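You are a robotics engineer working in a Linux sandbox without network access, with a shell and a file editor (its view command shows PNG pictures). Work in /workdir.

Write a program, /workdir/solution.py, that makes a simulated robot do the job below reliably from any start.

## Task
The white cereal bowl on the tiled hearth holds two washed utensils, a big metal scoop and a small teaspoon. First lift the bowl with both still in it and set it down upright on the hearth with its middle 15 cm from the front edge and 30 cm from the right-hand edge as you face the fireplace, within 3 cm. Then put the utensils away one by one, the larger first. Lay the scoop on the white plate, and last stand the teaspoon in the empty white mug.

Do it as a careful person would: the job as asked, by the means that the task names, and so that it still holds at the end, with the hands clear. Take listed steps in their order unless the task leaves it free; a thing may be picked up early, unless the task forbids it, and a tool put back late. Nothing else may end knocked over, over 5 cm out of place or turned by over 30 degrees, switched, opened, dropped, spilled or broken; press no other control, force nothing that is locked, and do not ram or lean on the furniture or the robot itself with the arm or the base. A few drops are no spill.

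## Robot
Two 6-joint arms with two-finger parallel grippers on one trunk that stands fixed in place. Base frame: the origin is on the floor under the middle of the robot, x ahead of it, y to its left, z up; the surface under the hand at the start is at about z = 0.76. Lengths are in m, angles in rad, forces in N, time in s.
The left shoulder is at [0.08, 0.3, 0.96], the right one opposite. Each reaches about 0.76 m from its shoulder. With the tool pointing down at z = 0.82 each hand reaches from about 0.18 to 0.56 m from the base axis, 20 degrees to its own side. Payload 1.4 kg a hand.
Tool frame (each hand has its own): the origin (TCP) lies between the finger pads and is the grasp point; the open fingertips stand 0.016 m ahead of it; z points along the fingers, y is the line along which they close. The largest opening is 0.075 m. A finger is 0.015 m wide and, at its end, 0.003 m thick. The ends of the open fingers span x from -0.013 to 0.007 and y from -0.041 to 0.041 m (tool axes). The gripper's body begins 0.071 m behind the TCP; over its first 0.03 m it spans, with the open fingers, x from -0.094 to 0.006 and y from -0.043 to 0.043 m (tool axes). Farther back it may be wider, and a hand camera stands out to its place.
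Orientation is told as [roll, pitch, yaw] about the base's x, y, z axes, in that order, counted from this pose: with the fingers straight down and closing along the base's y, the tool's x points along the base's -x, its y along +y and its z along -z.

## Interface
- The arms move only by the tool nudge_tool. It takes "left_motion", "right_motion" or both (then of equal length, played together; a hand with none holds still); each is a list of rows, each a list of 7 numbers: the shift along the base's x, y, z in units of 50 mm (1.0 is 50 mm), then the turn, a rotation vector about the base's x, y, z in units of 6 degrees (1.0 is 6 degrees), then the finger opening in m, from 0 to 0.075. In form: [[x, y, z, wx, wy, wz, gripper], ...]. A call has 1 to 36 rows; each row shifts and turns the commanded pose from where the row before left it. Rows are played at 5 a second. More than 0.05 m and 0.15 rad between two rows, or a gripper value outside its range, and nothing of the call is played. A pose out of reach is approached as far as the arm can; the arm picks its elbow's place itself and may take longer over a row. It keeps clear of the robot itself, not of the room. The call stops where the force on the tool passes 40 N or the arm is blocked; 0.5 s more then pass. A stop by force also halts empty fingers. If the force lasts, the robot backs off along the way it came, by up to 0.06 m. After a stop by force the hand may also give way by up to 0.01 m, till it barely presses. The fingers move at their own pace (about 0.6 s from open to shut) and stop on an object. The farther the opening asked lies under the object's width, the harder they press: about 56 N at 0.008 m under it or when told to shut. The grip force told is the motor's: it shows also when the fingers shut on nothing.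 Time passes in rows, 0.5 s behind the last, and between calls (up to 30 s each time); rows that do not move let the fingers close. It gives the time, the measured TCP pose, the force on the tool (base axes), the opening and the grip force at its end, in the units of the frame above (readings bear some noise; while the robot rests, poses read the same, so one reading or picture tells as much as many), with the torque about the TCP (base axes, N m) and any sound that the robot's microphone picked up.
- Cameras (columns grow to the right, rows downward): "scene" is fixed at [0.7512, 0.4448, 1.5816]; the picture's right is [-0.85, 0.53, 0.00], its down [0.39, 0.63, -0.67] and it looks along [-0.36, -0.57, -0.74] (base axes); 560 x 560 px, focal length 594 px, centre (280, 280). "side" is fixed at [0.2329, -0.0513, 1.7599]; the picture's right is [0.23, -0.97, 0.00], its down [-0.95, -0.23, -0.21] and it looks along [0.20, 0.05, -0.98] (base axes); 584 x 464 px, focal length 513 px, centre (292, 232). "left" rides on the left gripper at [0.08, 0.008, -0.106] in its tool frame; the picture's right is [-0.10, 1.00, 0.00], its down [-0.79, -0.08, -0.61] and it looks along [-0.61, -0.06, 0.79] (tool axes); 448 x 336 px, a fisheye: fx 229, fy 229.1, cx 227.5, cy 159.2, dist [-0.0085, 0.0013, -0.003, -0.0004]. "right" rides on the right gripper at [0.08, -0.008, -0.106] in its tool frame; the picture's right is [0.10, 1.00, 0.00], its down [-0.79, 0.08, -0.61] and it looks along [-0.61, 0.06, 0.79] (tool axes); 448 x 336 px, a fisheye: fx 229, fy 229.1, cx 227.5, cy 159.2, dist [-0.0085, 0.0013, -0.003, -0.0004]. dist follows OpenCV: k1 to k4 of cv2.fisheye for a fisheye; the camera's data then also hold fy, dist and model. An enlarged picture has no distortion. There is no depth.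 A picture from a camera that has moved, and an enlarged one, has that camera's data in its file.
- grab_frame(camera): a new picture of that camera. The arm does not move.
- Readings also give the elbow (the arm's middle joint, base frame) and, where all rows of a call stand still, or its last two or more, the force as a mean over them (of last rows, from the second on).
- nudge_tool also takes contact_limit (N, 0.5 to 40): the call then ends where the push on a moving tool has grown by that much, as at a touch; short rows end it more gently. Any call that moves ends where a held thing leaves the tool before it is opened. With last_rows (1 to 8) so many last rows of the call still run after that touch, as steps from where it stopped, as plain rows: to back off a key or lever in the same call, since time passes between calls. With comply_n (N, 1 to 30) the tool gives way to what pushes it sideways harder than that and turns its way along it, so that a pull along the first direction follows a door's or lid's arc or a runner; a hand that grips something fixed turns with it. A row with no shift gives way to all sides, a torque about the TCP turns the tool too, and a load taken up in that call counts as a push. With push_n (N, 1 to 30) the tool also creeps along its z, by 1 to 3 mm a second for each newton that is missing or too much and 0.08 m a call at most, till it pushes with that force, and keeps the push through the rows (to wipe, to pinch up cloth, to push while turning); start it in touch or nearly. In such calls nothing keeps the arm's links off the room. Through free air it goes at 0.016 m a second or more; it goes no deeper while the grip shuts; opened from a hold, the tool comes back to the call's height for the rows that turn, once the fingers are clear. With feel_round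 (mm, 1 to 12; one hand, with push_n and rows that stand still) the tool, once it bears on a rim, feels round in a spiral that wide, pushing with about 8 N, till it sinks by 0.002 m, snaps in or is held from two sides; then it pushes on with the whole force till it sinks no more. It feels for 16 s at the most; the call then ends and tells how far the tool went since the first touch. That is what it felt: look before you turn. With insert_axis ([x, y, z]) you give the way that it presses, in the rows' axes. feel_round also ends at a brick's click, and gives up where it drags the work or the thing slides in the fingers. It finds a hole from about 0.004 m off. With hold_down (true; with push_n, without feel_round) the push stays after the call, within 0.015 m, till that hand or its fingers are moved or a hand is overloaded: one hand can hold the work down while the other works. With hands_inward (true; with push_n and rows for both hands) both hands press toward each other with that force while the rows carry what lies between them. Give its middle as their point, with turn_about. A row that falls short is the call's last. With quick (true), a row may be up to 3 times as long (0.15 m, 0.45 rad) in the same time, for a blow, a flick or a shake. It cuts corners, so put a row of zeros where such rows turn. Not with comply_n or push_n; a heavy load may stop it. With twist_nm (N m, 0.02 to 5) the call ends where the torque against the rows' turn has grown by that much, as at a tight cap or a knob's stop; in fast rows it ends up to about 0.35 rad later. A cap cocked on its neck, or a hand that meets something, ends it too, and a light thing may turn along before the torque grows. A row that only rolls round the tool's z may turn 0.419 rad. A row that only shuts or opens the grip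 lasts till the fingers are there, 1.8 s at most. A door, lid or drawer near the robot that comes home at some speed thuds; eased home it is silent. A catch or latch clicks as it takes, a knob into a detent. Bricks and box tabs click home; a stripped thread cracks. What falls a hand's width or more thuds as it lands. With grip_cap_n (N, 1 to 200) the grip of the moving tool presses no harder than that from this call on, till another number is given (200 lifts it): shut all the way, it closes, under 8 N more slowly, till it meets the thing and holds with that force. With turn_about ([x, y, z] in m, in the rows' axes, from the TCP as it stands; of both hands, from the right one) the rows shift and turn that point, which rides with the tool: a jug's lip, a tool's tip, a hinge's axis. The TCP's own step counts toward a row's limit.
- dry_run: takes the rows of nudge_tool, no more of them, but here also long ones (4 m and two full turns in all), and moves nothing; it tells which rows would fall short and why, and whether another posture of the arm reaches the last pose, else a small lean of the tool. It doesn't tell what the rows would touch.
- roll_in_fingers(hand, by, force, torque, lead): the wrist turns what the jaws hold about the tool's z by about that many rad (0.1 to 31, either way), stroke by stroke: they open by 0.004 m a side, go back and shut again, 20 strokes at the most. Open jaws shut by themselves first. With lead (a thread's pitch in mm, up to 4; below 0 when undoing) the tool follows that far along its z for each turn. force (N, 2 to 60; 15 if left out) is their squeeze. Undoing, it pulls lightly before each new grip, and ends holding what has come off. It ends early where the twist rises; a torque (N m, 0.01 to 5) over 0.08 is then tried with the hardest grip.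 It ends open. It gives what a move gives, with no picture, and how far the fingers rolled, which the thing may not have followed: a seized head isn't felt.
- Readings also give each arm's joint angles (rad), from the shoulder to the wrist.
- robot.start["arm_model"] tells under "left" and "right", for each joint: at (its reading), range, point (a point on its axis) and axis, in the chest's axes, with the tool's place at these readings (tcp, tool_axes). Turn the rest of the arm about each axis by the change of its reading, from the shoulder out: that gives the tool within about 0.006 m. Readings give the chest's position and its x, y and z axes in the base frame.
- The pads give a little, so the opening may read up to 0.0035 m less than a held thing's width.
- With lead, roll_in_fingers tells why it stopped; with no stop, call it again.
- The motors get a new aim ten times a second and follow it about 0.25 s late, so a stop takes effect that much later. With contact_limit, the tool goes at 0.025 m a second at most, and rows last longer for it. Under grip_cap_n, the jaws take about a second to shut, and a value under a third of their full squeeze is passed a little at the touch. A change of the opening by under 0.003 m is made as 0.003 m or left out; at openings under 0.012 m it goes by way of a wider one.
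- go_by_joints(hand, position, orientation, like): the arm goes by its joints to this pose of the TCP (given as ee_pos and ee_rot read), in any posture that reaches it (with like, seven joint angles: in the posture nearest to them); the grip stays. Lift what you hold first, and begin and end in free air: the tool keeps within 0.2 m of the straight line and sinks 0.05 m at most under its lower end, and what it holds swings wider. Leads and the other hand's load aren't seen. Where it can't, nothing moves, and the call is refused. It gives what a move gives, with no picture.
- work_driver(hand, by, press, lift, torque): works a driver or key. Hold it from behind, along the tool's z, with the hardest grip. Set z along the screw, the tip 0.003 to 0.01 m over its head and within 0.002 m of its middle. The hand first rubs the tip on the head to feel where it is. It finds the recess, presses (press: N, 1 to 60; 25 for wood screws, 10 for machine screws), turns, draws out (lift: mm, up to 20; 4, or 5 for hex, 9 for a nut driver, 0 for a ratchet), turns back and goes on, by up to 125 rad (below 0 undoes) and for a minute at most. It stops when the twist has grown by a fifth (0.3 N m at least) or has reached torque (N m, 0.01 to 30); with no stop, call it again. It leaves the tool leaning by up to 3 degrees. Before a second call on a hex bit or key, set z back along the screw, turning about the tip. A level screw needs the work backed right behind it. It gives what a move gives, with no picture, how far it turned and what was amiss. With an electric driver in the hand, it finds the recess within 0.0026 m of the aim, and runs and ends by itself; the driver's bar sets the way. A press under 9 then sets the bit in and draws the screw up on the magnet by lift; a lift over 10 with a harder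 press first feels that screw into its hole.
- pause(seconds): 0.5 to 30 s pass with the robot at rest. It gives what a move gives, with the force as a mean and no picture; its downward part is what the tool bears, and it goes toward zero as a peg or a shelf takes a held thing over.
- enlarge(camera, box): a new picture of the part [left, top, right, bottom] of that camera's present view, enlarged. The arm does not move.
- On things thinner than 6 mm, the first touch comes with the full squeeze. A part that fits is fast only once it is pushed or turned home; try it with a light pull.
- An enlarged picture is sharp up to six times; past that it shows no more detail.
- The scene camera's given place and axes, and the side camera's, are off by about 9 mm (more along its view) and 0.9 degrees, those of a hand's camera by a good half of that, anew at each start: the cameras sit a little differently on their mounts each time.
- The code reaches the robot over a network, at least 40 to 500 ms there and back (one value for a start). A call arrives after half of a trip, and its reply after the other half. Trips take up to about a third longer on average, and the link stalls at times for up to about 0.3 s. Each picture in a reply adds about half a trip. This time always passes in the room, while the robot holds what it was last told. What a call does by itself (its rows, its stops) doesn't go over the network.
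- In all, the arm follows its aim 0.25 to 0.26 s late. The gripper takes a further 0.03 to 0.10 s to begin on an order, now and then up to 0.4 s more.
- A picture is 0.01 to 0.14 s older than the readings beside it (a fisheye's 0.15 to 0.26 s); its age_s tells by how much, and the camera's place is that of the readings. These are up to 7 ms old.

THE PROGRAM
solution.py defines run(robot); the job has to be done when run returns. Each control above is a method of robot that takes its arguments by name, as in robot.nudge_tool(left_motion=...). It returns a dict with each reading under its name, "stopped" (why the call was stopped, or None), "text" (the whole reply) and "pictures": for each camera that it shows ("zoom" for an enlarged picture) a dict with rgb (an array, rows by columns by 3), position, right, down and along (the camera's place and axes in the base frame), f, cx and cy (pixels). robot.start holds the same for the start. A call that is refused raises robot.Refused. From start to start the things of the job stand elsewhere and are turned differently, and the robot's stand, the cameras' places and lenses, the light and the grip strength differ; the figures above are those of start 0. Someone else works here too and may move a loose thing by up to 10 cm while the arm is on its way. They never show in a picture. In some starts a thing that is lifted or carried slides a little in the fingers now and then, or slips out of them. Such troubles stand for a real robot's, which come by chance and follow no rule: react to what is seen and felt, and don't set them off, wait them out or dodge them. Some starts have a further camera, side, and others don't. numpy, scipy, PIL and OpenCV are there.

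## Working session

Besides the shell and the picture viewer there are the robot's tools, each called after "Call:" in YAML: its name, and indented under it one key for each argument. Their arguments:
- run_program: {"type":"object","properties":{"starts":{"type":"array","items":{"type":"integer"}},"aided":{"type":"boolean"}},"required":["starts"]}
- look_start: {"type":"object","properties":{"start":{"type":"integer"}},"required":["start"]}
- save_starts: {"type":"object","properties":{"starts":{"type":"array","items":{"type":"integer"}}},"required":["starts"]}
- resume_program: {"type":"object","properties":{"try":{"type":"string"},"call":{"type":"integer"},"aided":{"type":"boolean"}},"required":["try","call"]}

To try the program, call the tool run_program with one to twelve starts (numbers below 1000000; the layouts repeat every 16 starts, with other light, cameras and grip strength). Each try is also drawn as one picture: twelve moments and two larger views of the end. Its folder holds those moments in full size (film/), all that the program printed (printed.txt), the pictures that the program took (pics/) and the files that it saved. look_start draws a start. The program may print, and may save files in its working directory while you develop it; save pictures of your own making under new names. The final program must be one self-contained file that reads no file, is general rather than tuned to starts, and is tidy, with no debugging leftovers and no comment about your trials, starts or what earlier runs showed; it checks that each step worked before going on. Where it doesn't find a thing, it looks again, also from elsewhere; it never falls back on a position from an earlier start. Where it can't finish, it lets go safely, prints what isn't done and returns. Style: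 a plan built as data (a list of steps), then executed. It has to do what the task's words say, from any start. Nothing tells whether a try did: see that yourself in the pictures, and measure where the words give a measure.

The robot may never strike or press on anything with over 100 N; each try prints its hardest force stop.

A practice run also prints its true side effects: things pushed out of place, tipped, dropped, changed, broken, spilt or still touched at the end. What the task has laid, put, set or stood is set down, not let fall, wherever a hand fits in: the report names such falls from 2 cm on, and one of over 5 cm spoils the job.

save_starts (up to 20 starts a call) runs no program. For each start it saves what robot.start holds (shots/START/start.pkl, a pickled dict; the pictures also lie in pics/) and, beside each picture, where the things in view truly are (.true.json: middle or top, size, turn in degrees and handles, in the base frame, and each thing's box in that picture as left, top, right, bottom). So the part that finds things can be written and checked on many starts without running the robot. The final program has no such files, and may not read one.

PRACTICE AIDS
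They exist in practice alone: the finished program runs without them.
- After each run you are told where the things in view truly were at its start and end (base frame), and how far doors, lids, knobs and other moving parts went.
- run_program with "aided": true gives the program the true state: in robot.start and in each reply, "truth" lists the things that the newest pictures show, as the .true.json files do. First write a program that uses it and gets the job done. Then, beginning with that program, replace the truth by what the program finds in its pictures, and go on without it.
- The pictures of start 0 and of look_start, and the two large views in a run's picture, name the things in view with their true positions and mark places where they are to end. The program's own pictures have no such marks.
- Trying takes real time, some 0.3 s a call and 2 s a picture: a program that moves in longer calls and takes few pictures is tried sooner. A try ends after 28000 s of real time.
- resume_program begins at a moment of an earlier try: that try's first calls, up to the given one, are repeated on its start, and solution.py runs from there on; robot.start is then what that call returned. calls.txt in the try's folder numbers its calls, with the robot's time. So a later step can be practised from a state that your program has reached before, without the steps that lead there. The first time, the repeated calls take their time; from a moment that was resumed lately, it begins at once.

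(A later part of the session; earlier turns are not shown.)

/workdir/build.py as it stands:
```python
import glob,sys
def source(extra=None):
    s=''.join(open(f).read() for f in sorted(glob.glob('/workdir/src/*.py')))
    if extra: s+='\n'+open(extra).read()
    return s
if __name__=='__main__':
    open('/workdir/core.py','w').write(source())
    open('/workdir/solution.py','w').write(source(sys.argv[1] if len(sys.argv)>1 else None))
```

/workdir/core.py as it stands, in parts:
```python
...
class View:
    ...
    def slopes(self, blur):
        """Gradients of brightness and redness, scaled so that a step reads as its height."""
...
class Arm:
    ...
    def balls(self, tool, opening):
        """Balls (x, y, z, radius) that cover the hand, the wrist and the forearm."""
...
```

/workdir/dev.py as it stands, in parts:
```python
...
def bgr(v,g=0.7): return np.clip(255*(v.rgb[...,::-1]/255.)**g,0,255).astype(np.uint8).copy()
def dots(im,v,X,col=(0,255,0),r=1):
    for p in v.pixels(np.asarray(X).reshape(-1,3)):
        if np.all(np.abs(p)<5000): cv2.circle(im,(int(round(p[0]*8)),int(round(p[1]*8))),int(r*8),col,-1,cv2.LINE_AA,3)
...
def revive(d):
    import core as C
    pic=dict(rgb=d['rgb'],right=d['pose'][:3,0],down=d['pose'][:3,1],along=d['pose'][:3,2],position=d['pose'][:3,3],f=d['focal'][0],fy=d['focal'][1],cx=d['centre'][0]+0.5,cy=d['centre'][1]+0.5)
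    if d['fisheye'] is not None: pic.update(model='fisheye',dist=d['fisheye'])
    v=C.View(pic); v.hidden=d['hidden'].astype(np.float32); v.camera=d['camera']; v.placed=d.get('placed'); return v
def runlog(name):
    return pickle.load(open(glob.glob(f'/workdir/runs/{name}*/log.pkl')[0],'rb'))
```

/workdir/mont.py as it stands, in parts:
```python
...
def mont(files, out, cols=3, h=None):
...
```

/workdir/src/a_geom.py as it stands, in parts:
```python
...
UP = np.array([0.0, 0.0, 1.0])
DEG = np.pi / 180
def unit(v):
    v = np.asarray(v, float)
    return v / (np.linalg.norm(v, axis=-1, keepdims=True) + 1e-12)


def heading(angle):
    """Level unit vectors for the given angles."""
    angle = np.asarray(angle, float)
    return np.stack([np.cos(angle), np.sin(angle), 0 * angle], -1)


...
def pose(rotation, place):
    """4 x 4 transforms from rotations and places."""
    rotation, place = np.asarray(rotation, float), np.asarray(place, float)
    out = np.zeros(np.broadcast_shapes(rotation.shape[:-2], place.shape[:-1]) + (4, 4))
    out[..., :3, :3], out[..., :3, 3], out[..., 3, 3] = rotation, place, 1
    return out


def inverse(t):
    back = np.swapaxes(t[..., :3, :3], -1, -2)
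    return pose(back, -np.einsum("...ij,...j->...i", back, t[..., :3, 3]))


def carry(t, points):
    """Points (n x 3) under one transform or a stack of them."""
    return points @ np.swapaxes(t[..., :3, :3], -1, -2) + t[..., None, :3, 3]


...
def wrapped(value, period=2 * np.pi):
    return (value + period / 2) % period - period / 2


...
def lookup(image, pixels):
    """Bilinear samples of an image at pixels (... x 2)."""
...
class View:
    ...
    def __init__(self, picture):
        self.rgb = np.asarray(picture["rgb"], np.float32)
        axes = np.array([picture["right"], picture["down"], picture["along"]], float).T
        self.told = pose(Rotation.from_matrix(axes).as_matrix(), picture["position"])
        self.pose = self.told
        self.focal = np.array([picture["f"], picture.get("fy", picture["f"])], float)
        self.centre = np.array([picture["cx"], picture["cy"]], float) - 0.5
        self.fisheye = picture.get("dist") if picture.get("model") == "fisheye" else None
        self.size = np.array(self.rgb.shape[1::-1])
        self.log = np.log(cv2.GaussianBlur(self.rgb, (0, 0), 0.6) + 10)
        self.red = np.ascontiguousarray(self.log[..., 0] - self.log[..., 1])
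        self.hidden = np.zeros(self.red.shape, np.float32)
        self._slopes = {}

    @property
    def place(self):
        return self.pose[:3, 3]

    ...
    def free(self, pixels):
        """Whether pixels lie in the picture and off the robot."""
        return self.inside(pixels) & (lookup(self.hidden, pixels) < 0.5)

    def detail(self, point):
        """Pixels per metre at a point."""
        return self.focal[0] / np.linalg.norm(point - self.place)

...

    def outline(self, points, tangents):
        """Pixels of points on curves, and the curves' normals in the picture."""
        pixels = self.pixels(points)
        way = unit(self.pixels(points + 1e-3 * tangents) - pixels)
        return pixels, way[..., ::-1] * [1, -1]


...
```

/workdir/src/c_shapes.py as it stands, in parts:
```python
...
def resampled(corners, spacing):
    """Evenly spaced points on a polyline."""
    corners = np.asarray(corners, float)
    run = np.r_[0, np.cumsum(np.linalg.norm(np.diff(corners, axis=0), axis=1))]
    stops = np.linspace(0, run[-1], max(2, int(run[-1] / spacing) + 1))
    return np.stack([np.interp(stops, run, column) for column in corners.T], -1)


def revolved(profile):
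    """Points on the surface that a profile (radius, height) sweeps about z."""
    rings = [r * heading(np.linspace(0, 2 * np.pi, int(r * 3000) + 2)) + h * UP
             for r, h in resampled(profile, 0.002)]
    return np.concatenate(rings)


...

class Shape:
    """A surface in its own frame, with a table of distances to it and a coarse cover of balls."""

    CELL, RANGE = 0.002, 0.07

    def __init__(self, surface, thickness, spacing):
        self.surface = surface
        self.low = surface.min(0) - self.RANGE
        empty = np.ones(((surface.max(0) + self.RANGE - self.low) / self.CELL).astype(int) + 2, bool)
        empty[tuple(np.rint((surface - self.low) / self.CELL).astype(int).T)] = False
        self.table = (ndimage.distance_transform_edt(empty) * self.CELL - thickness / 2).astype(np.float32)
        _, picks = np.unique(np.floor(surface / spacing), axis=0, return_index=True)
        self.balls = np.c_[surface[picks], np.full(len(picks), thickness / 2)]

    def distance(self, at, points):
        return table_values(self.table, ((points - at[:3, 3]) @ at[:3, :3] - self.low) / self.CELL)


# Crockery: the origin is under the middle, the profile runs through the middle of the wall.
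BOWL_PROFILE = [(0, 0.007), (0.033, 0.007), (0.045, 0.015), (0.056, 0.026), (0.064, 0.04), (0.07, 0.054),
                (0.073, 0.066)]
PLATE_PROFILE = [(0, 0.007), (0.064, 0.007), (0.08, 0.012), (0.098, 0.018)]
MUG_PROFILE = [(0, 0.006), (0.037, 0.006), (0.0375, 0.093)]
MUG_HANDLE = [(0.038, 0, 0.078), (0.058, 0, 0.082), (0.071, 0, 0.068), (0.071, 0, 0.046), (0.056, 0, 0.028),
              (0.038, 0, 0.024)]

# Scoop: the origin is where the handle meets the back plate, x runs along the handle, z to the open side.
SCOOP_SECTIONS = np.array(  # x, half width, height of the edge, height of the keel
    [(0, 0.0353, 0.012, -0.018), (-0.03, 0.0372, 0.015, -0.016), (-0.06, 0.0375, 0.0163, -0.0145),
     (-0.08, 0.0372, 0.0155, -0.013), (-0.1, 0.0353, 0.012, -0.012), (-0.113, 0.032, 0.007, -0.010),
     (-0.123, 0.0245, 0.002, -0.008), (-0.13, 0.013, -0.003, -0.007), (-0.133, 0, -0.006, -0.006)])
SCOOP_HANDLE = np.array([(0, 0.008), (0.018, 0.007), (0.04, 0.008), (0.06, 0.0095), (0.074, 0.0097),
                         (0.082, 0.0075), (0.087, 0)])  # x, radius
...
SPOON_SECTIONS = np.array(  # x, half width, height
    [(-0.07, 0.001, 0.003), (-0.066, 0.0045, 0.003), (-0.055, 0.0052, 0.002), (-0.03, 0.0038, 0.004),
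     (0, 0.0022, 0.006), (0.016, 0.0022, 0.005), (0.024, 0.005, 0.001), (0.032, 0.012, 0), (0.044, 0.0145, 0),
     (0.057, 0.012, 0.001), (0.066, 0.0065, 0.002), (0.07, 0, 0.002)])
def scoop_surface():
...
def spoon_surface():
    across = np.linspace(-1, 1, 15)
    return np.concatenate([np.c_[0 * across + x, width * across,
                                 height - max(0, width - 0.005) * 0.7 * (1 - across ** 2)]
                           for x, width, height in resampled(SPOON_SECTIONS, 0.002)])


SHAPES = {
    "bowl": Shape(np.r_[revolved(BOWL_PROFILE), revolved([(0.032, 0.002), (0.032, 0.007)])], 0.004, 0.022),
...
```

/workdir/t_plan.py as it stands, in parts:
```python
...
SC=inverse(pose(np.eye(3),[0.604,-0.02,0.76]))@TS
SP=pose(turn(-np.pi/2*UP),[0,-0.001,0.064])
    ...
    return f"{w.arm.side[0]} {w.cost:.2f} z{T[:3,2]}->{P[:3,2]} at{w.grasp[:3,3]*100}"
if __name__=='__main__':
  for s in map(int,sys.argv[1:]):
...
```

View /workdir/v/a.png

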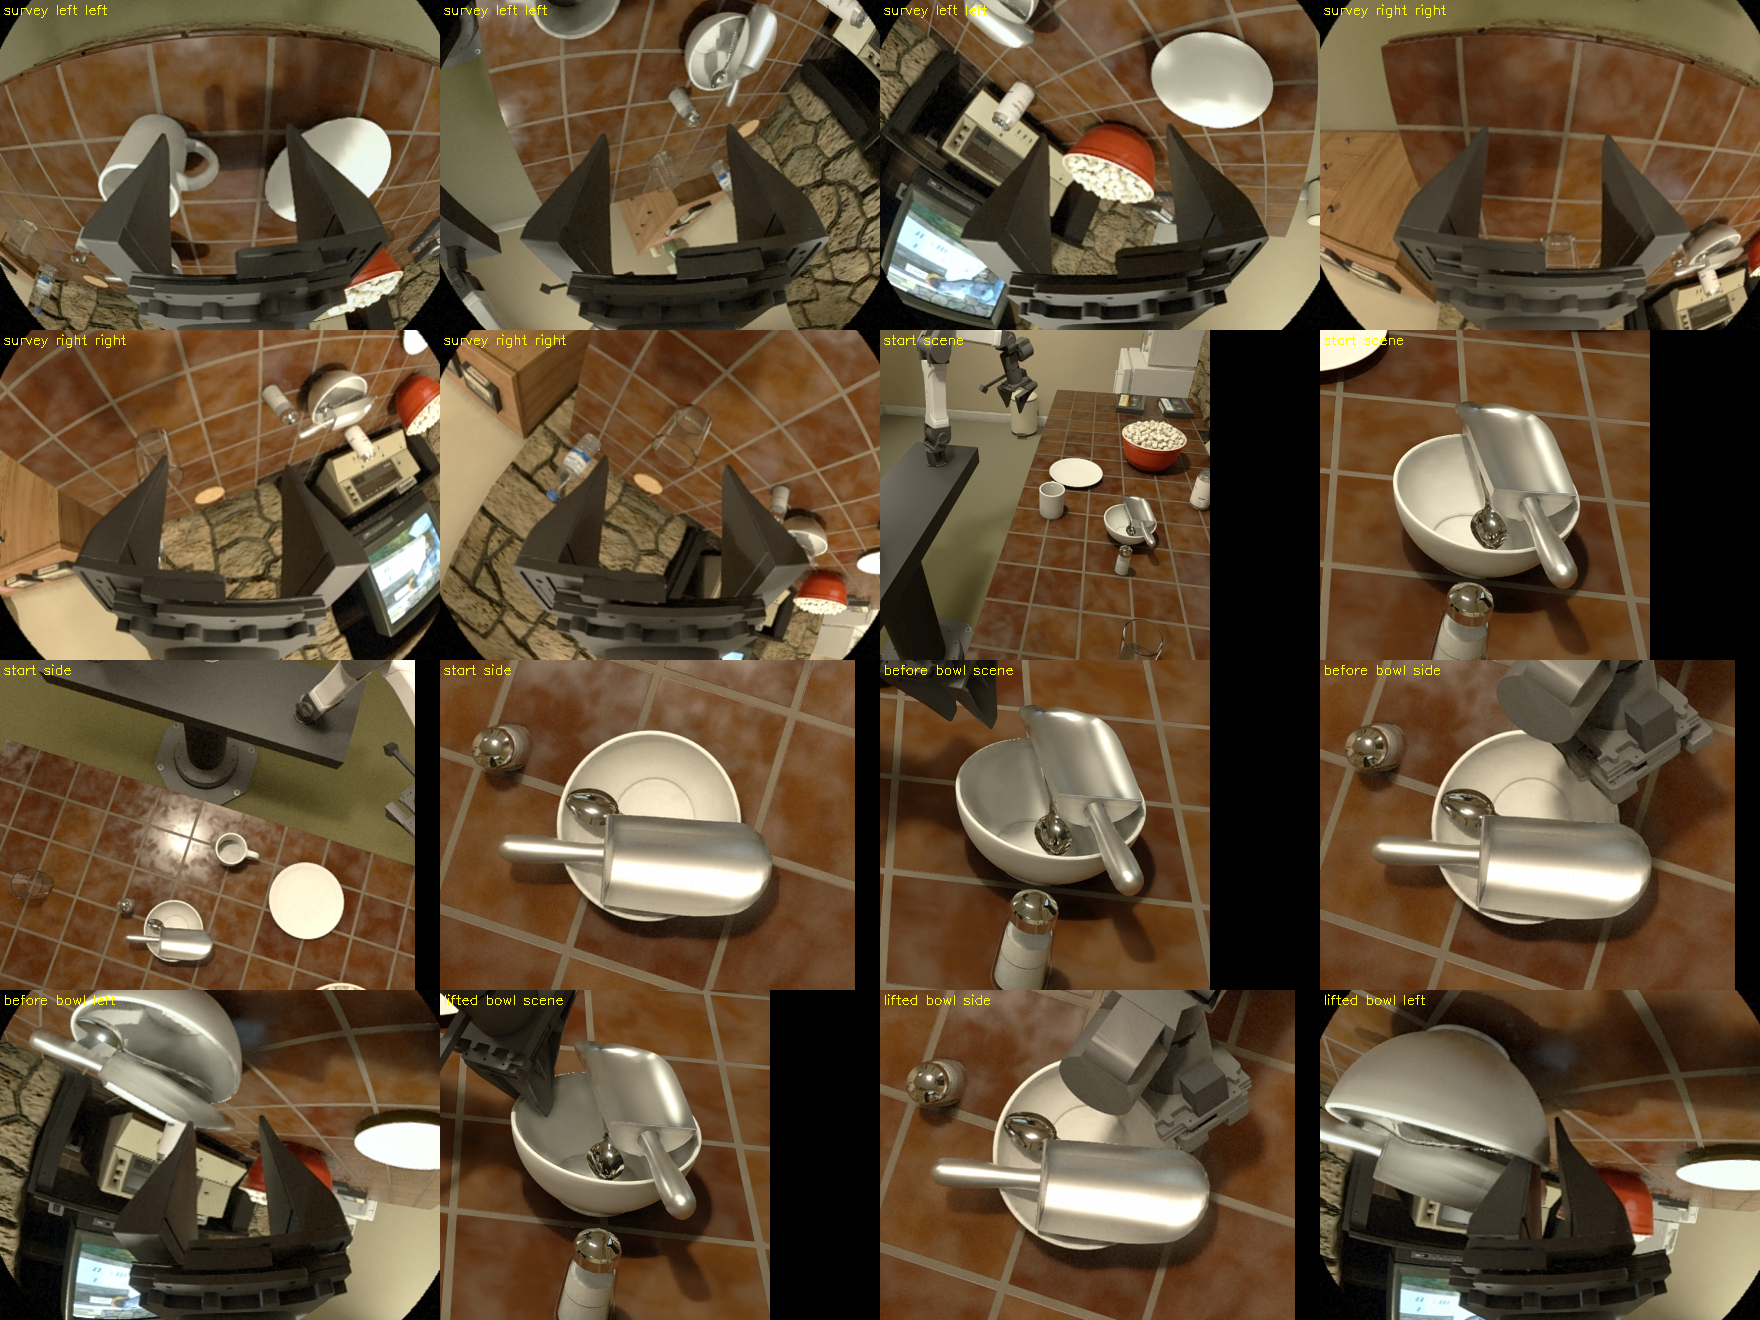

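```bash
cd /workdir && python build.py && cat > t_edge.py <<'E'
from dev import *; from core import *; import sys; from mont import mont
def canny(v):
    s=v.slopes(1.0)*np.array([1,1.3,1,1.3],np.float32)
    m=np.hypot(s[...,:2],s[...,2:]); pick=m[...,1]>m[...,0]
    gx=np.where(pick,s[...,1],s[...,0]); gy=np.where(pick,s[...,3],s[...,2])
    noise=np.median(m.max(-1)); lo=max(0.05,1.8*noise)
    e=cv2.Canny((gx*1000).astype(np.int16),(gy*1000).astype(np.int16),lo*1000,2.2*lo*1000,L2gradient=True)
    return e,noise
ims=[]
for run,tag,k in [('010_start20','start',0),('010_start20','start',1),('010_start18','before spoon',0),('010_start25','before spoon',2),('010_start24','lifted spoon',1),('010_start17','lost',0)]:
    e=[e for e in runlog(run) if e['tag']==tag][0]; v=revive(e['views'][k]); ed,n=canny(v)
    im=bgr(v); a=im.copy(); a[ed>0]=(0,255,0)
    r=cv2.applyColorMap(np.clip(v.red*255/0.8,0,255).astype(np.uint8),cv2.COLORMAP_JET)
    print(run,tag,n); ims+=[a,r]
mont(ims,'v/a.png',4,450)
E
python t_edge.py
```

```text
010_start20 start 0.06234672
010_start20 start 0.049283627
010_start18 before spoon 0.06366584
010_start25 before spoon 0.09123558
010_start24 lifted spoon 0.042182185
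010_start17 lost 0.0628182
```

View /workdir/v/a.png

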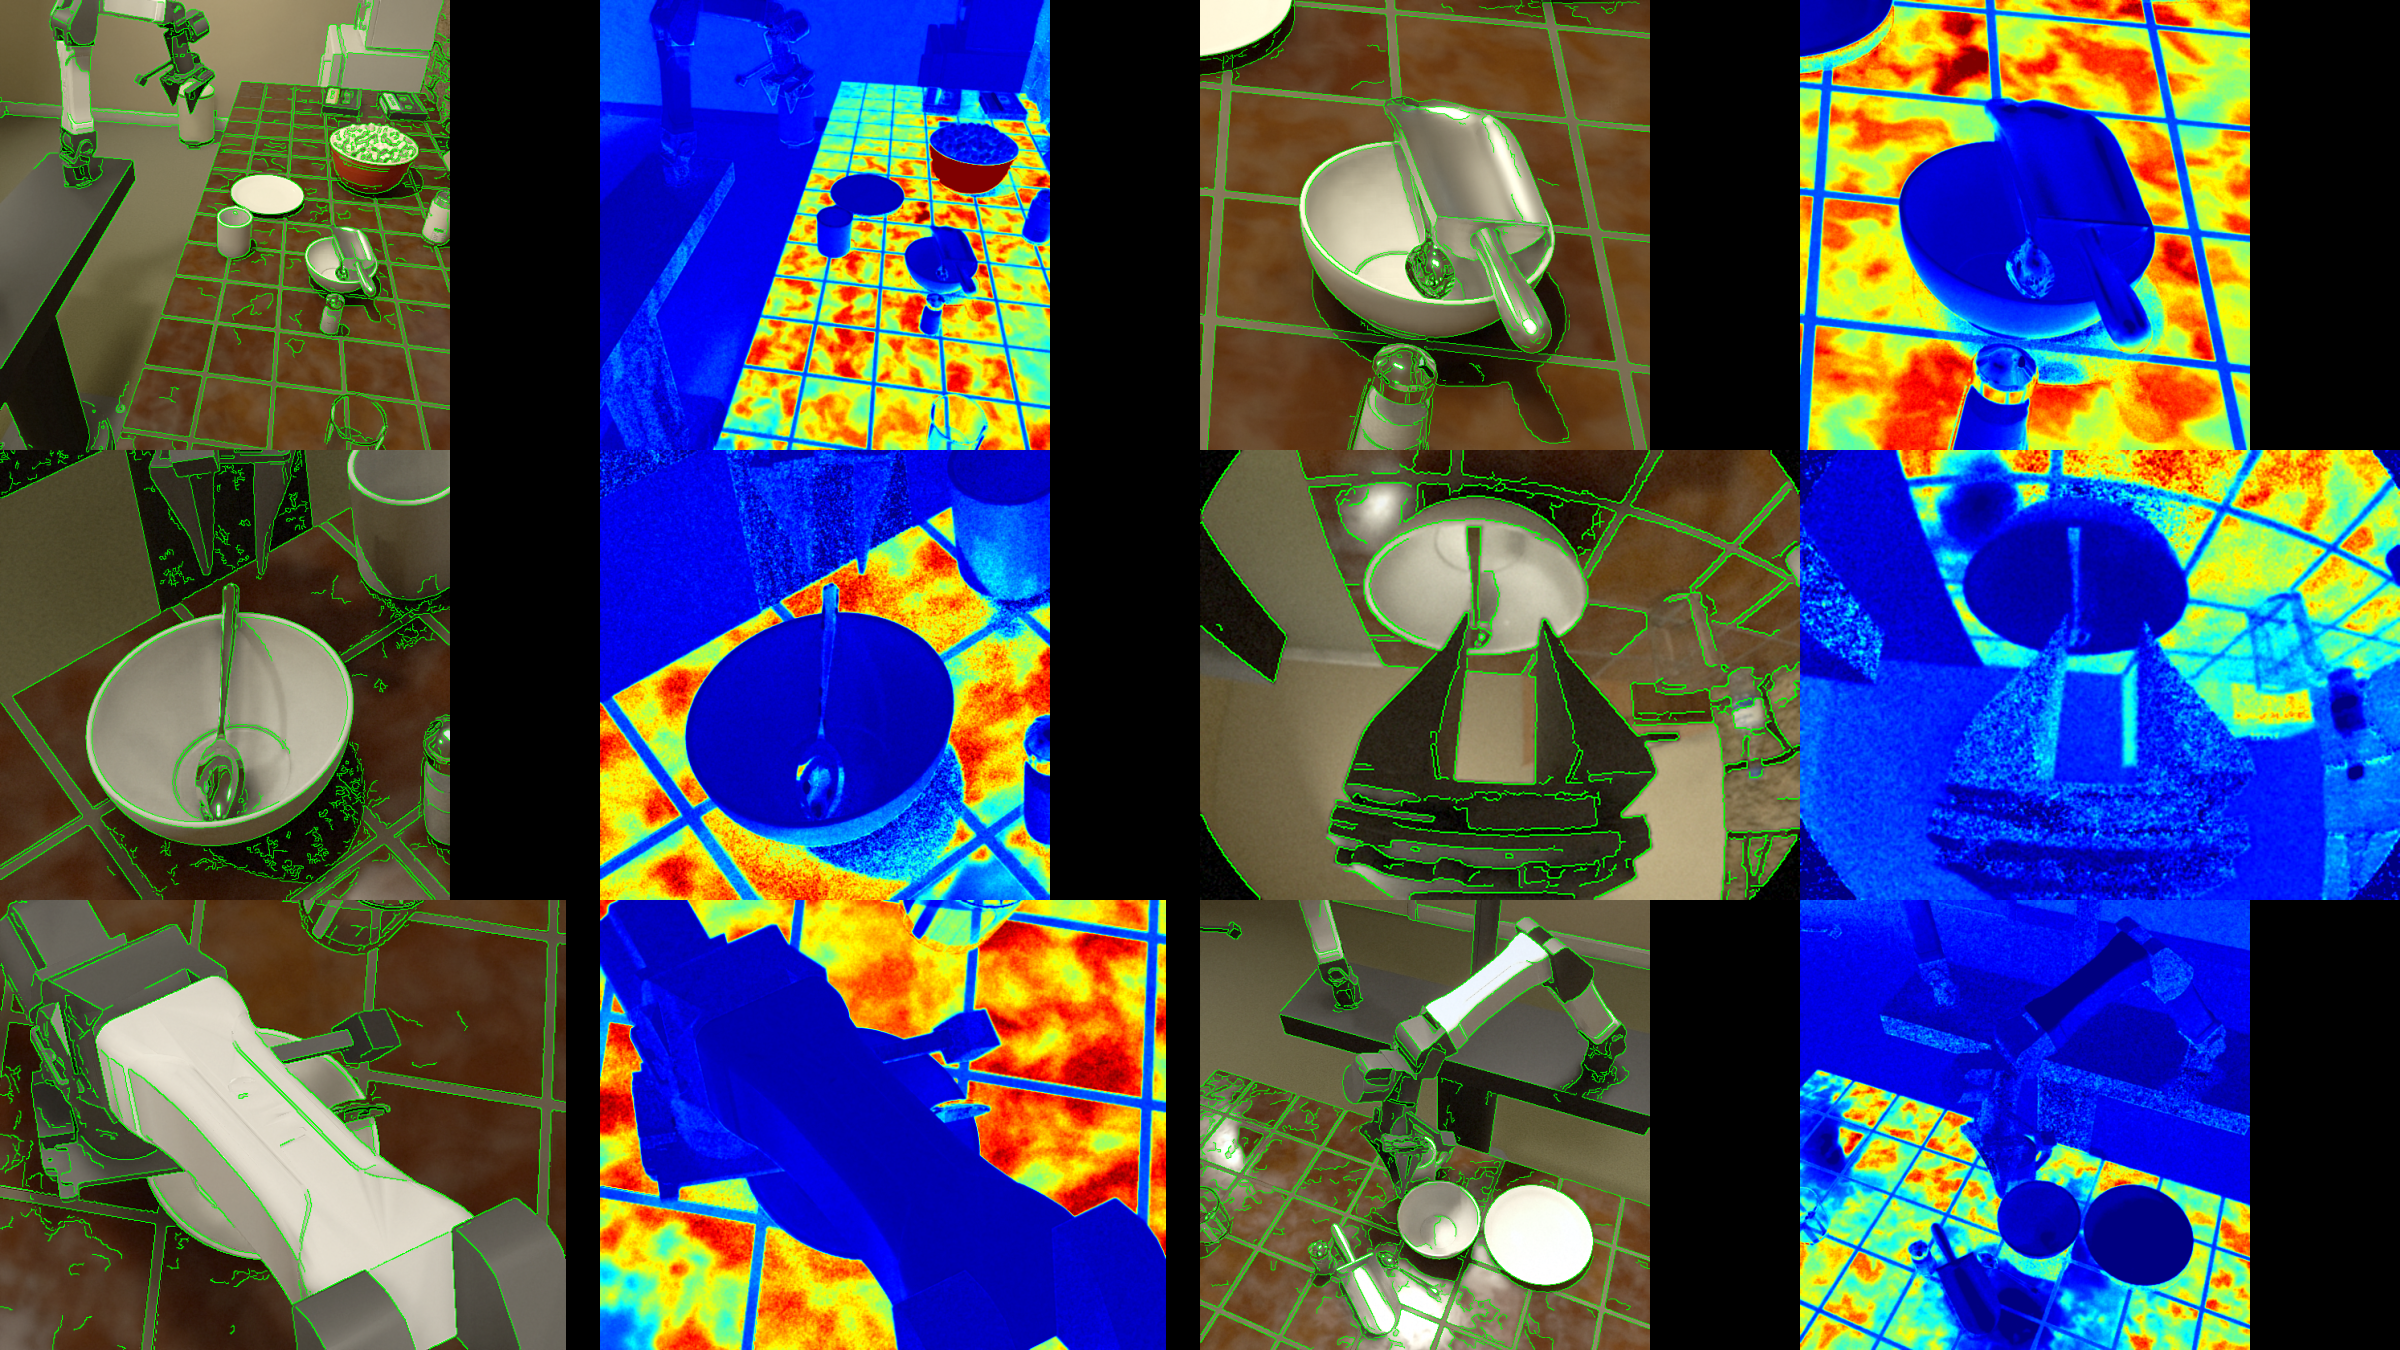

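```bash
cd /workdir && python - <<'E'
import re
s=open('src/a_geom.py').read()
s=s.replace('''        self._slopes = {}

''','''        self._slopes, self._edges = {}, None

''')
s=s.replace('''    def outline(self, points, tangents):''','''    def edge_near(self, pixels, normals):
        """Distance from pixels to the nearest edge that runs the same way, and how crowded such edges are."""
        ways = 12
        if self._edges is None:
            light = cv2.GaussianBlur(self.rgb[..., 1], (0, 0), 2)[..., None]
            slopes = self.slopes(1) * (light + 10) / (light + 30)
            sizes = np.hypot(slopes[..., :2], slopes[..., 2:])
            x, y = np.moveaxis(np.where(sizes[..., 1:] > sizes[..., :1], slopes[..., 1::2], slopes[..., ::2]), -1, 0)
            least = 1000 * max(0.03, 1.8 * np.median(sizes.max(-1)))
            found = cv2.Canny(np.int16(1000 * x), np.int16(1000 * y), least, 2.2 * least, L2gradient=True) > 0
            found &= self.hidden < 0.5
            angles = np.arctan2(y, x)
            masks = [found & (np.abs(wrapped(angles - k * np.pi / ways, np.pi)) < 16 * DEG) for k in range(ways)]
            self._edges = np.concatenate([np.dstack([cv2.distanceTransform(np.uint8(~mask), cv2.DIST_L2, 3),
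                                                     cv2.blur(np.float32(mask), (61, 61))]) for mask in masks])
        way = np.rint(np.arctan2(normals[..., 1], normals[..., 0]) * ways / np.pi) % ways
        rows = np.clip(pixels, 0, self.size - 1) + way[..., None] * [0, self.size[1]]
        return np.moveaxis(lookup(self._edges, rows), -1, 0)

    def outline(self, points, tangents):''')
open('src/a_geom.py','w').write(s)

s=open('src/c_shapes.py').read()
s=s.replace('''class Shape:
    """A surface in its own frame, with a table of distances to it and a coarse cover of balls."""

    CELL, RANGE = 0.002, 0.07

    def __init__(self, surface, thickness, spacing):
        self.surface = surface
''','''def ring(radius, height):
    return radius * heading(np.linspace(0, 2 * np.pi, 90)) + height * UP


def strand(line, radii=0.0, facing=(0, 0, 0), outward=0.0):
    """Pieces of an outline: a sharp edge along a line, or both sides of a row of balls with these radii.

    A piece shows on the side given by facing, in the thing's axes, and outward, from its z axis.
    Columns: middle (3), direction (3), radius, its growth, side, facing (3), length.
    """
    radii = np.broadcast_to(radii, len(line))
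    run = np.r_[0, np.cumsum(np.linalg.norm(np.diff(np.c_[line, radii], axis=0), axis=1))]
    rows = resampled(np.c_[line, radii], min(0.003, run[-1] / 12))
    middles, steps = (rows[1:] + rows[:-1]) / 2, np.diff(rows, axis=0)
    lengths = np.linalg.norm(steps[:, :3], axis=1)
    faces = np.add(facing, outward * unit(middles[:, :3] * [1, 1, 0]))
    return np.concatenate([np.c_[middles[:, :3], unit(steps[:, :3]), middles[:, 3], steps[:, 3] / lengths,
                                 0 * lengths + side, faces, np.linalg.norm(steps, axis=1)]
                           for side in ((1, -1) if radii.any() else (1,))])


def lathe(profile, axis=UP):
    """Outline of a surface of revolution, given as (radius, place along the axis)."""
    radius, along = ndimage.gaussian_filter1d(resampled(profile, 0.002), 2, axis=0, mode="nearest").T
    slope = np.gradient(radius, along)
    pieces = strand(along[:, None] * axis, radius)
    slope = np.interp(pieces[:, :3] @ axis, along, slope)
    pieces[:, :3] += (pieces[:, 6] * slope)[:, None] * axis
    pieces[:, 6], pieces[:, 7] = pieces[:, 6] * np.hypot(1, slope), slope / np.hypot(1, slope)
    return pieces


class Shape:
    """A surface in its own frame, with its outline, a table of distances to it and a coarse cover of balls."""

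    CELL, RANGE = 0.002, 0.07

    def __init__(self, surface, outline, thickness, spacing):
        self.surface, self.outline = surface, np.concatenate(outline)
        self.middle = (surface.min(0) + surface.max(0)) / 2
        self.reach = np.linalg.norm(surface - self.middle, axis=1).max()
''')
s=s.replace('''/ self.CELL)


# Crockery''','''/ self.CELL)

    def contour(self, eyes, every):
        """Points, directions and seen lengths of the outline's pieces, from eyes in the thing's frame."""
        middle, way, radius, growth, side, facing, length = np.split(self.outline[::every], [3, 6, 7, 8, 9, 12], 1)
        far = np.linalg.norm(middle - eyes[:, None], axis=-1, keepdims=True)
        sight = (middle - eyes[:, None]) / far
        cosine = np.sum(sight * way, -1, keepdims=True)
        sine = np.sqrt(np.maximum(1 - cosine ** 2, 1e-6))
        lengthwise = (way - cosine * sight) / sine
        back = -radius / far
        along = (-growth - back * cosine) / sine
        rest = 1 - back ** 2 - along ** 2
        normal = back * sight + along * lengthwise + side * np.sqrt(np.abs(rest)) * np.cross(sight, lengthwise)
        shows = (rest > 0) & (np.sum(facing * np.where(radius > 0, normal, -sight), -1, keepdims=True) > -1)
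        return middle + radius * normal, np.cross(sight, normal), (every * length * sine * shows)[..., 0]


# Crockery''')
i=s.index('SHAPES = {')
s=s[:i]+'''def scoop_outline():
    x, width, edge, keel = SCOOP_SECTIONS.T
    arc = np.linspace(0, np.pi, 30)
    back = np.c_[0 * arc, width[0] * np.cos(arc), edge[0] + (keel - edge)[0] * np.sin(arc) ** 0.8]
    return [strand(np.c_[x, width, edge], facing=(0, 1, 1)), strand(np.c_[x, -width, edge], facing=(0, -1, 1)),
            strand(back[[0, -1]]), strand(back, facing=(1.5, 0, -1.5)),
            strand(np.c_[x, 0 * x, keel + width][:4], width[:4], facing=(0, 0, -30)),
            lathe(SCOOP_HANDLE[:, ::-1], np.eye(3)[0])]


def spoon_outline():
    return [strand(SPOON_SECTIONS * [1, side, 1]) for side in (1, -1)]


SHAPES = {
    "bowl": Shape(np.r_[revolved(BOWL_PROFILE), revolved([(0.032, 0.002), (0.032, 0.007)])],
                  [strand(ring(*BOWL_PROFILE[-1]), 0.002, 10 * UP), lathe(np.add(BOWL_PROFILE[2:], (0.002, -0.001)))],
                  0.004, 0.022),
    "plate": Shape(revolved(PLATE_PROFILE), [strand(ring(*PLATE_PROFILE[-1]), 0.002, outward=10)], 0.004, 0.03),
    "mug": Shape(np.concatenate([revolved(MUG_PROFILE)] + [resampled(MUG_HANDLE, 0.002) + (0, y, 0)
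                                                           for y in (-0.005, 0, 0.005)]),
                 [strand(ring(0.0365, 0.0925), 0.0025), lathe([(0.039, 0.005), (0.039, 0.093)]),
                  strand(ring(0.038, 0.002), outward=20), strand(np.array(MUG_HANDLE), 0.0055)], 0.005, 0.02),
    "glass": Shape(revolved(GLASS_PROFILE), [strand(ring(*GLASS_PROFILE[-1])), strand(ring(*GLASS_PROFILE[1])),
                                             lathe(GLASS_PROFILE[1:])], 0.004, 0.02),
    "scoop": Shape(scoop_surface(), scoop_outline(), 0.002, 0.014),
    "spoon": Shape(spoon_surface(), spoon_outline(), 0.002, 0.008),
}
'''
s=s.replace('MUG_HANDLE = [','GLASS_PROFILE = [(0, 0.002), (0.034, 0.002), (0.039, 0.091)]\nMUG_HANDLE = [')
open('src/c_shapes.py','w').write(s)
E
cat > src/j_find.py <<'E'

# ----------------------------------------------------------------------------- finding things by their outlines

TILE_RED = 0.3  # the tiles are redder than this, crockery and steel are not
CROCKERY = ("plate", "bowl", "mug")


def depths(view, things):
    """Distance of the nearest of these things behind every fourth pixel."""
    table = np.full(view.size[::-1] // 4 + 1, 9, np.float32)
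    for name, at in things.items():
        points = carry(at, SHAPES[name].surface)
        pixels = view.pixels(points)
        inside = view.inside(pixels, 0)
        columns, rows = (pixels[inside] / 4).astype(int).T
        np.minimum.at(table, (rows, columns), np.linalg.norm(points[inside] - view.place, axis=1))
    return cv2.morphologyEx(table, cv2.MORPH_OPEN, np.ones((3, 3), np.uint8))


class Matcher:
    """Tells how well one thing, at this or that pose, agrees with a set of views."""

    def __init__(self, name, views, things):
        self.name, self.shape, self.views = name, SHAPES[name], views
        others = {other: at for other, at in things.items() if other not in (name, "glass")}
        self.depths = [depths(view, others) for view in views]

    def _open(self, view, depth, points, pixels):
        columns, rows = np.moveaxis((np.clip(pixels, 0, view.size - 1) / 4).astype(int), -1, 0)
        return view.free(pixels) & (np.linalg.norm(points - view.place, axis=-1) < depth[rows, columns] + 0.008)

    def redness(self, poses, count=30):
        """In how many views, as a sum of shares, the thing would cover tiles that are in plain sight."""
        points = carry(poses, self.shape.balls[::len(self.shape.balls) // count + 1, :3])
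        total = np.zeros(len(poses))
        for view in self.views if self.name != "glass" else ():
            pixels = view.pixels(points)
            total += np.mean(view.free(pixels) * np.clip((lookup(view.red, pixels) - TILE_RED) / 0.15, 0, 1), -1)
        return total

    def tally(self, poses, slack, every=1):
        """For each view: the share of the outline in sight, the share on edges, and what chance would give."""
        result = []
        for view, depth in zip(self.views, self.depths):
            points, ways, lengths = self.shape.contour(carry(inverse(poses), view.place[None])[:, 0], every)
            points = carry(poses, points)
            pixels, normals = view.outline(points, ways @ np.swapaxes(poses[:, :3, :3], 1, 2))
            weights = lengths * self._open(view, depth, points, pixels) / self.shape.outline[:, -1].sum()
            distance, crowding = view.edge_near(pixels, normals)
            spread = np.hypot(slack * view.focal[0] / np.linalg.norm(points - view.place, axis=-1), 0.9)
            hits, chance = np.exp(-0.5 * (distance / spread) ** 2), 1 - np.exp(-2.5 * spread * crowding)
            result.append([np.sum(weights * part, -1) for part in (1, hits, chance)])
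        return np.moveaxis(np.array(result), 1, 0)

    def score(self, poses, slack, every=1):
        scores = []
        for part in np.array_split(poses, len(poses) // 2000 + 1):
            seen, hits, chance = self.tally(part, slack, every).sum(1)
            scores.append(hits - chance - 0.15 * seen - 0.5 * self.redness(part))
        return np.concatenate(scores)
E
python build.py && cat > t_out.py <<'E'
from dev import *; from core import *; import sys,time; from mont import mont
from t_plan import SC,SP
np.set_printoptions(precision=2,suppress=True,linewidth=170)
def draw(im,v,name,P,col=(0,255,0),M=None):
    sh=SHAPES[name]; p,w,l=sh.contour(carry(inverse(P),v.place[None]),1); X=carry(P,p[0]); ok=l[0]>0
    if M is not None: ok&=M._open(v,M.depths[M.views.index(v)],X,v.pixels(X))
    dots(im,v,X[ok],col,1)
def crop(im,v,X,r,size=300):
    c=v.pixels(X); h=max(r*v.detail(X),20); k=size/2/h
    return cv2.warpAffine(im,np.array([[k,0,size/2-k*c[0]],[0,k,size/2-k*c[1]]]),(size,size),flags=cv2.INTER_CUBIC)
if __name__=='__main__':
  ims=[]
  for run in ('010_start20','010_start25'):
    L=runlog(run); e=[e for e in L if e['tag']=='start'][0]; vs=[revive(d) for d in e['views']]; th=dict(e['things'])
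    th['glass']=e['W']@pose(np.eye(3),np.r_[e['truth']['tumbler']['centre'][:2],0.76])
    for n in th:
        M=Matcher(n,vs,th); t=M.tally(th[n][None],0.001)[...,0]; print(n,t[0],t[1]/(t[0]+1e-9),t[2]/(t[0]+1e-9),M.redness(th[n][None]))
    for v in vs:
        im=bgr(v)
        for n in th: draw(im,v,n,th[n],M=Matcher(n,[v],th))
        ims.append(im[:,:560])
  mont(ims,'v/a.png',4,400)
E
python t_out.py
```

```text
bowl [0.33 0.37 0.57 0.62] [0.52 0.44 0.62 0.4 ] [0.08 0.15 0.06 0.15] [0.]
scoop [0.67 0.67 0.76 0.76] [0.62 0.7  0.58 0.76] [0.1  0.2  0.1  0.15] [0.06]
spoon [0.3  0.43 0.73 0.93] [0.59 0.38 0.22 0.26] [0.07 0.13 0.11 0.12] [0.]
mug [0.7 0.  0.7 0. ] [0.45 0.   0.46 0.  ] [0.05 0.   0.06 0.  ] [0.03]
plate [0.38 0.07 0.49 0.  ] [0.77 0.1  0.68 0.  ] [0.07 0.14 0.04 0.  ] [0.]
glass [0.61 0.   0.8  0.  ] [0.58 0.   0.31 0.  ] [0.06 0.   0.05 0.  ] [0.]
bowl [0.32 0.41 0.31 0.37] [0.69 0.57 0.4  0.4 ] [0.07 0.18 0.06 0.16] [0.]
scoop [0.54 0.54 0.72 0.72] [0.58 0.61 0.59 0.7 ] [0.09 0.17 0.14 0.22] [0.03]
spoon [0.13 0.32 0.33 0.55] [0.   0.   0.57 0.5 ] [0.07 0.   0.09 0.18] [0.]
mug [0.73 0.   0.71 0.  ] [0.46 0.   0.41 0.  ] [0.07 0.   0.05 0.  ] [0.]
plate [0.45 0.   0.49 0.  ] [0.41 0.   0.78 0.  ] [0.06 0.   0.04 0.  ] [0.]
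glass [0.8  0.33 0.82 0.  ] [0.22 0.56 0.34 0.  ] [0.08 0.12 0.07 0.  ] [0.]
```

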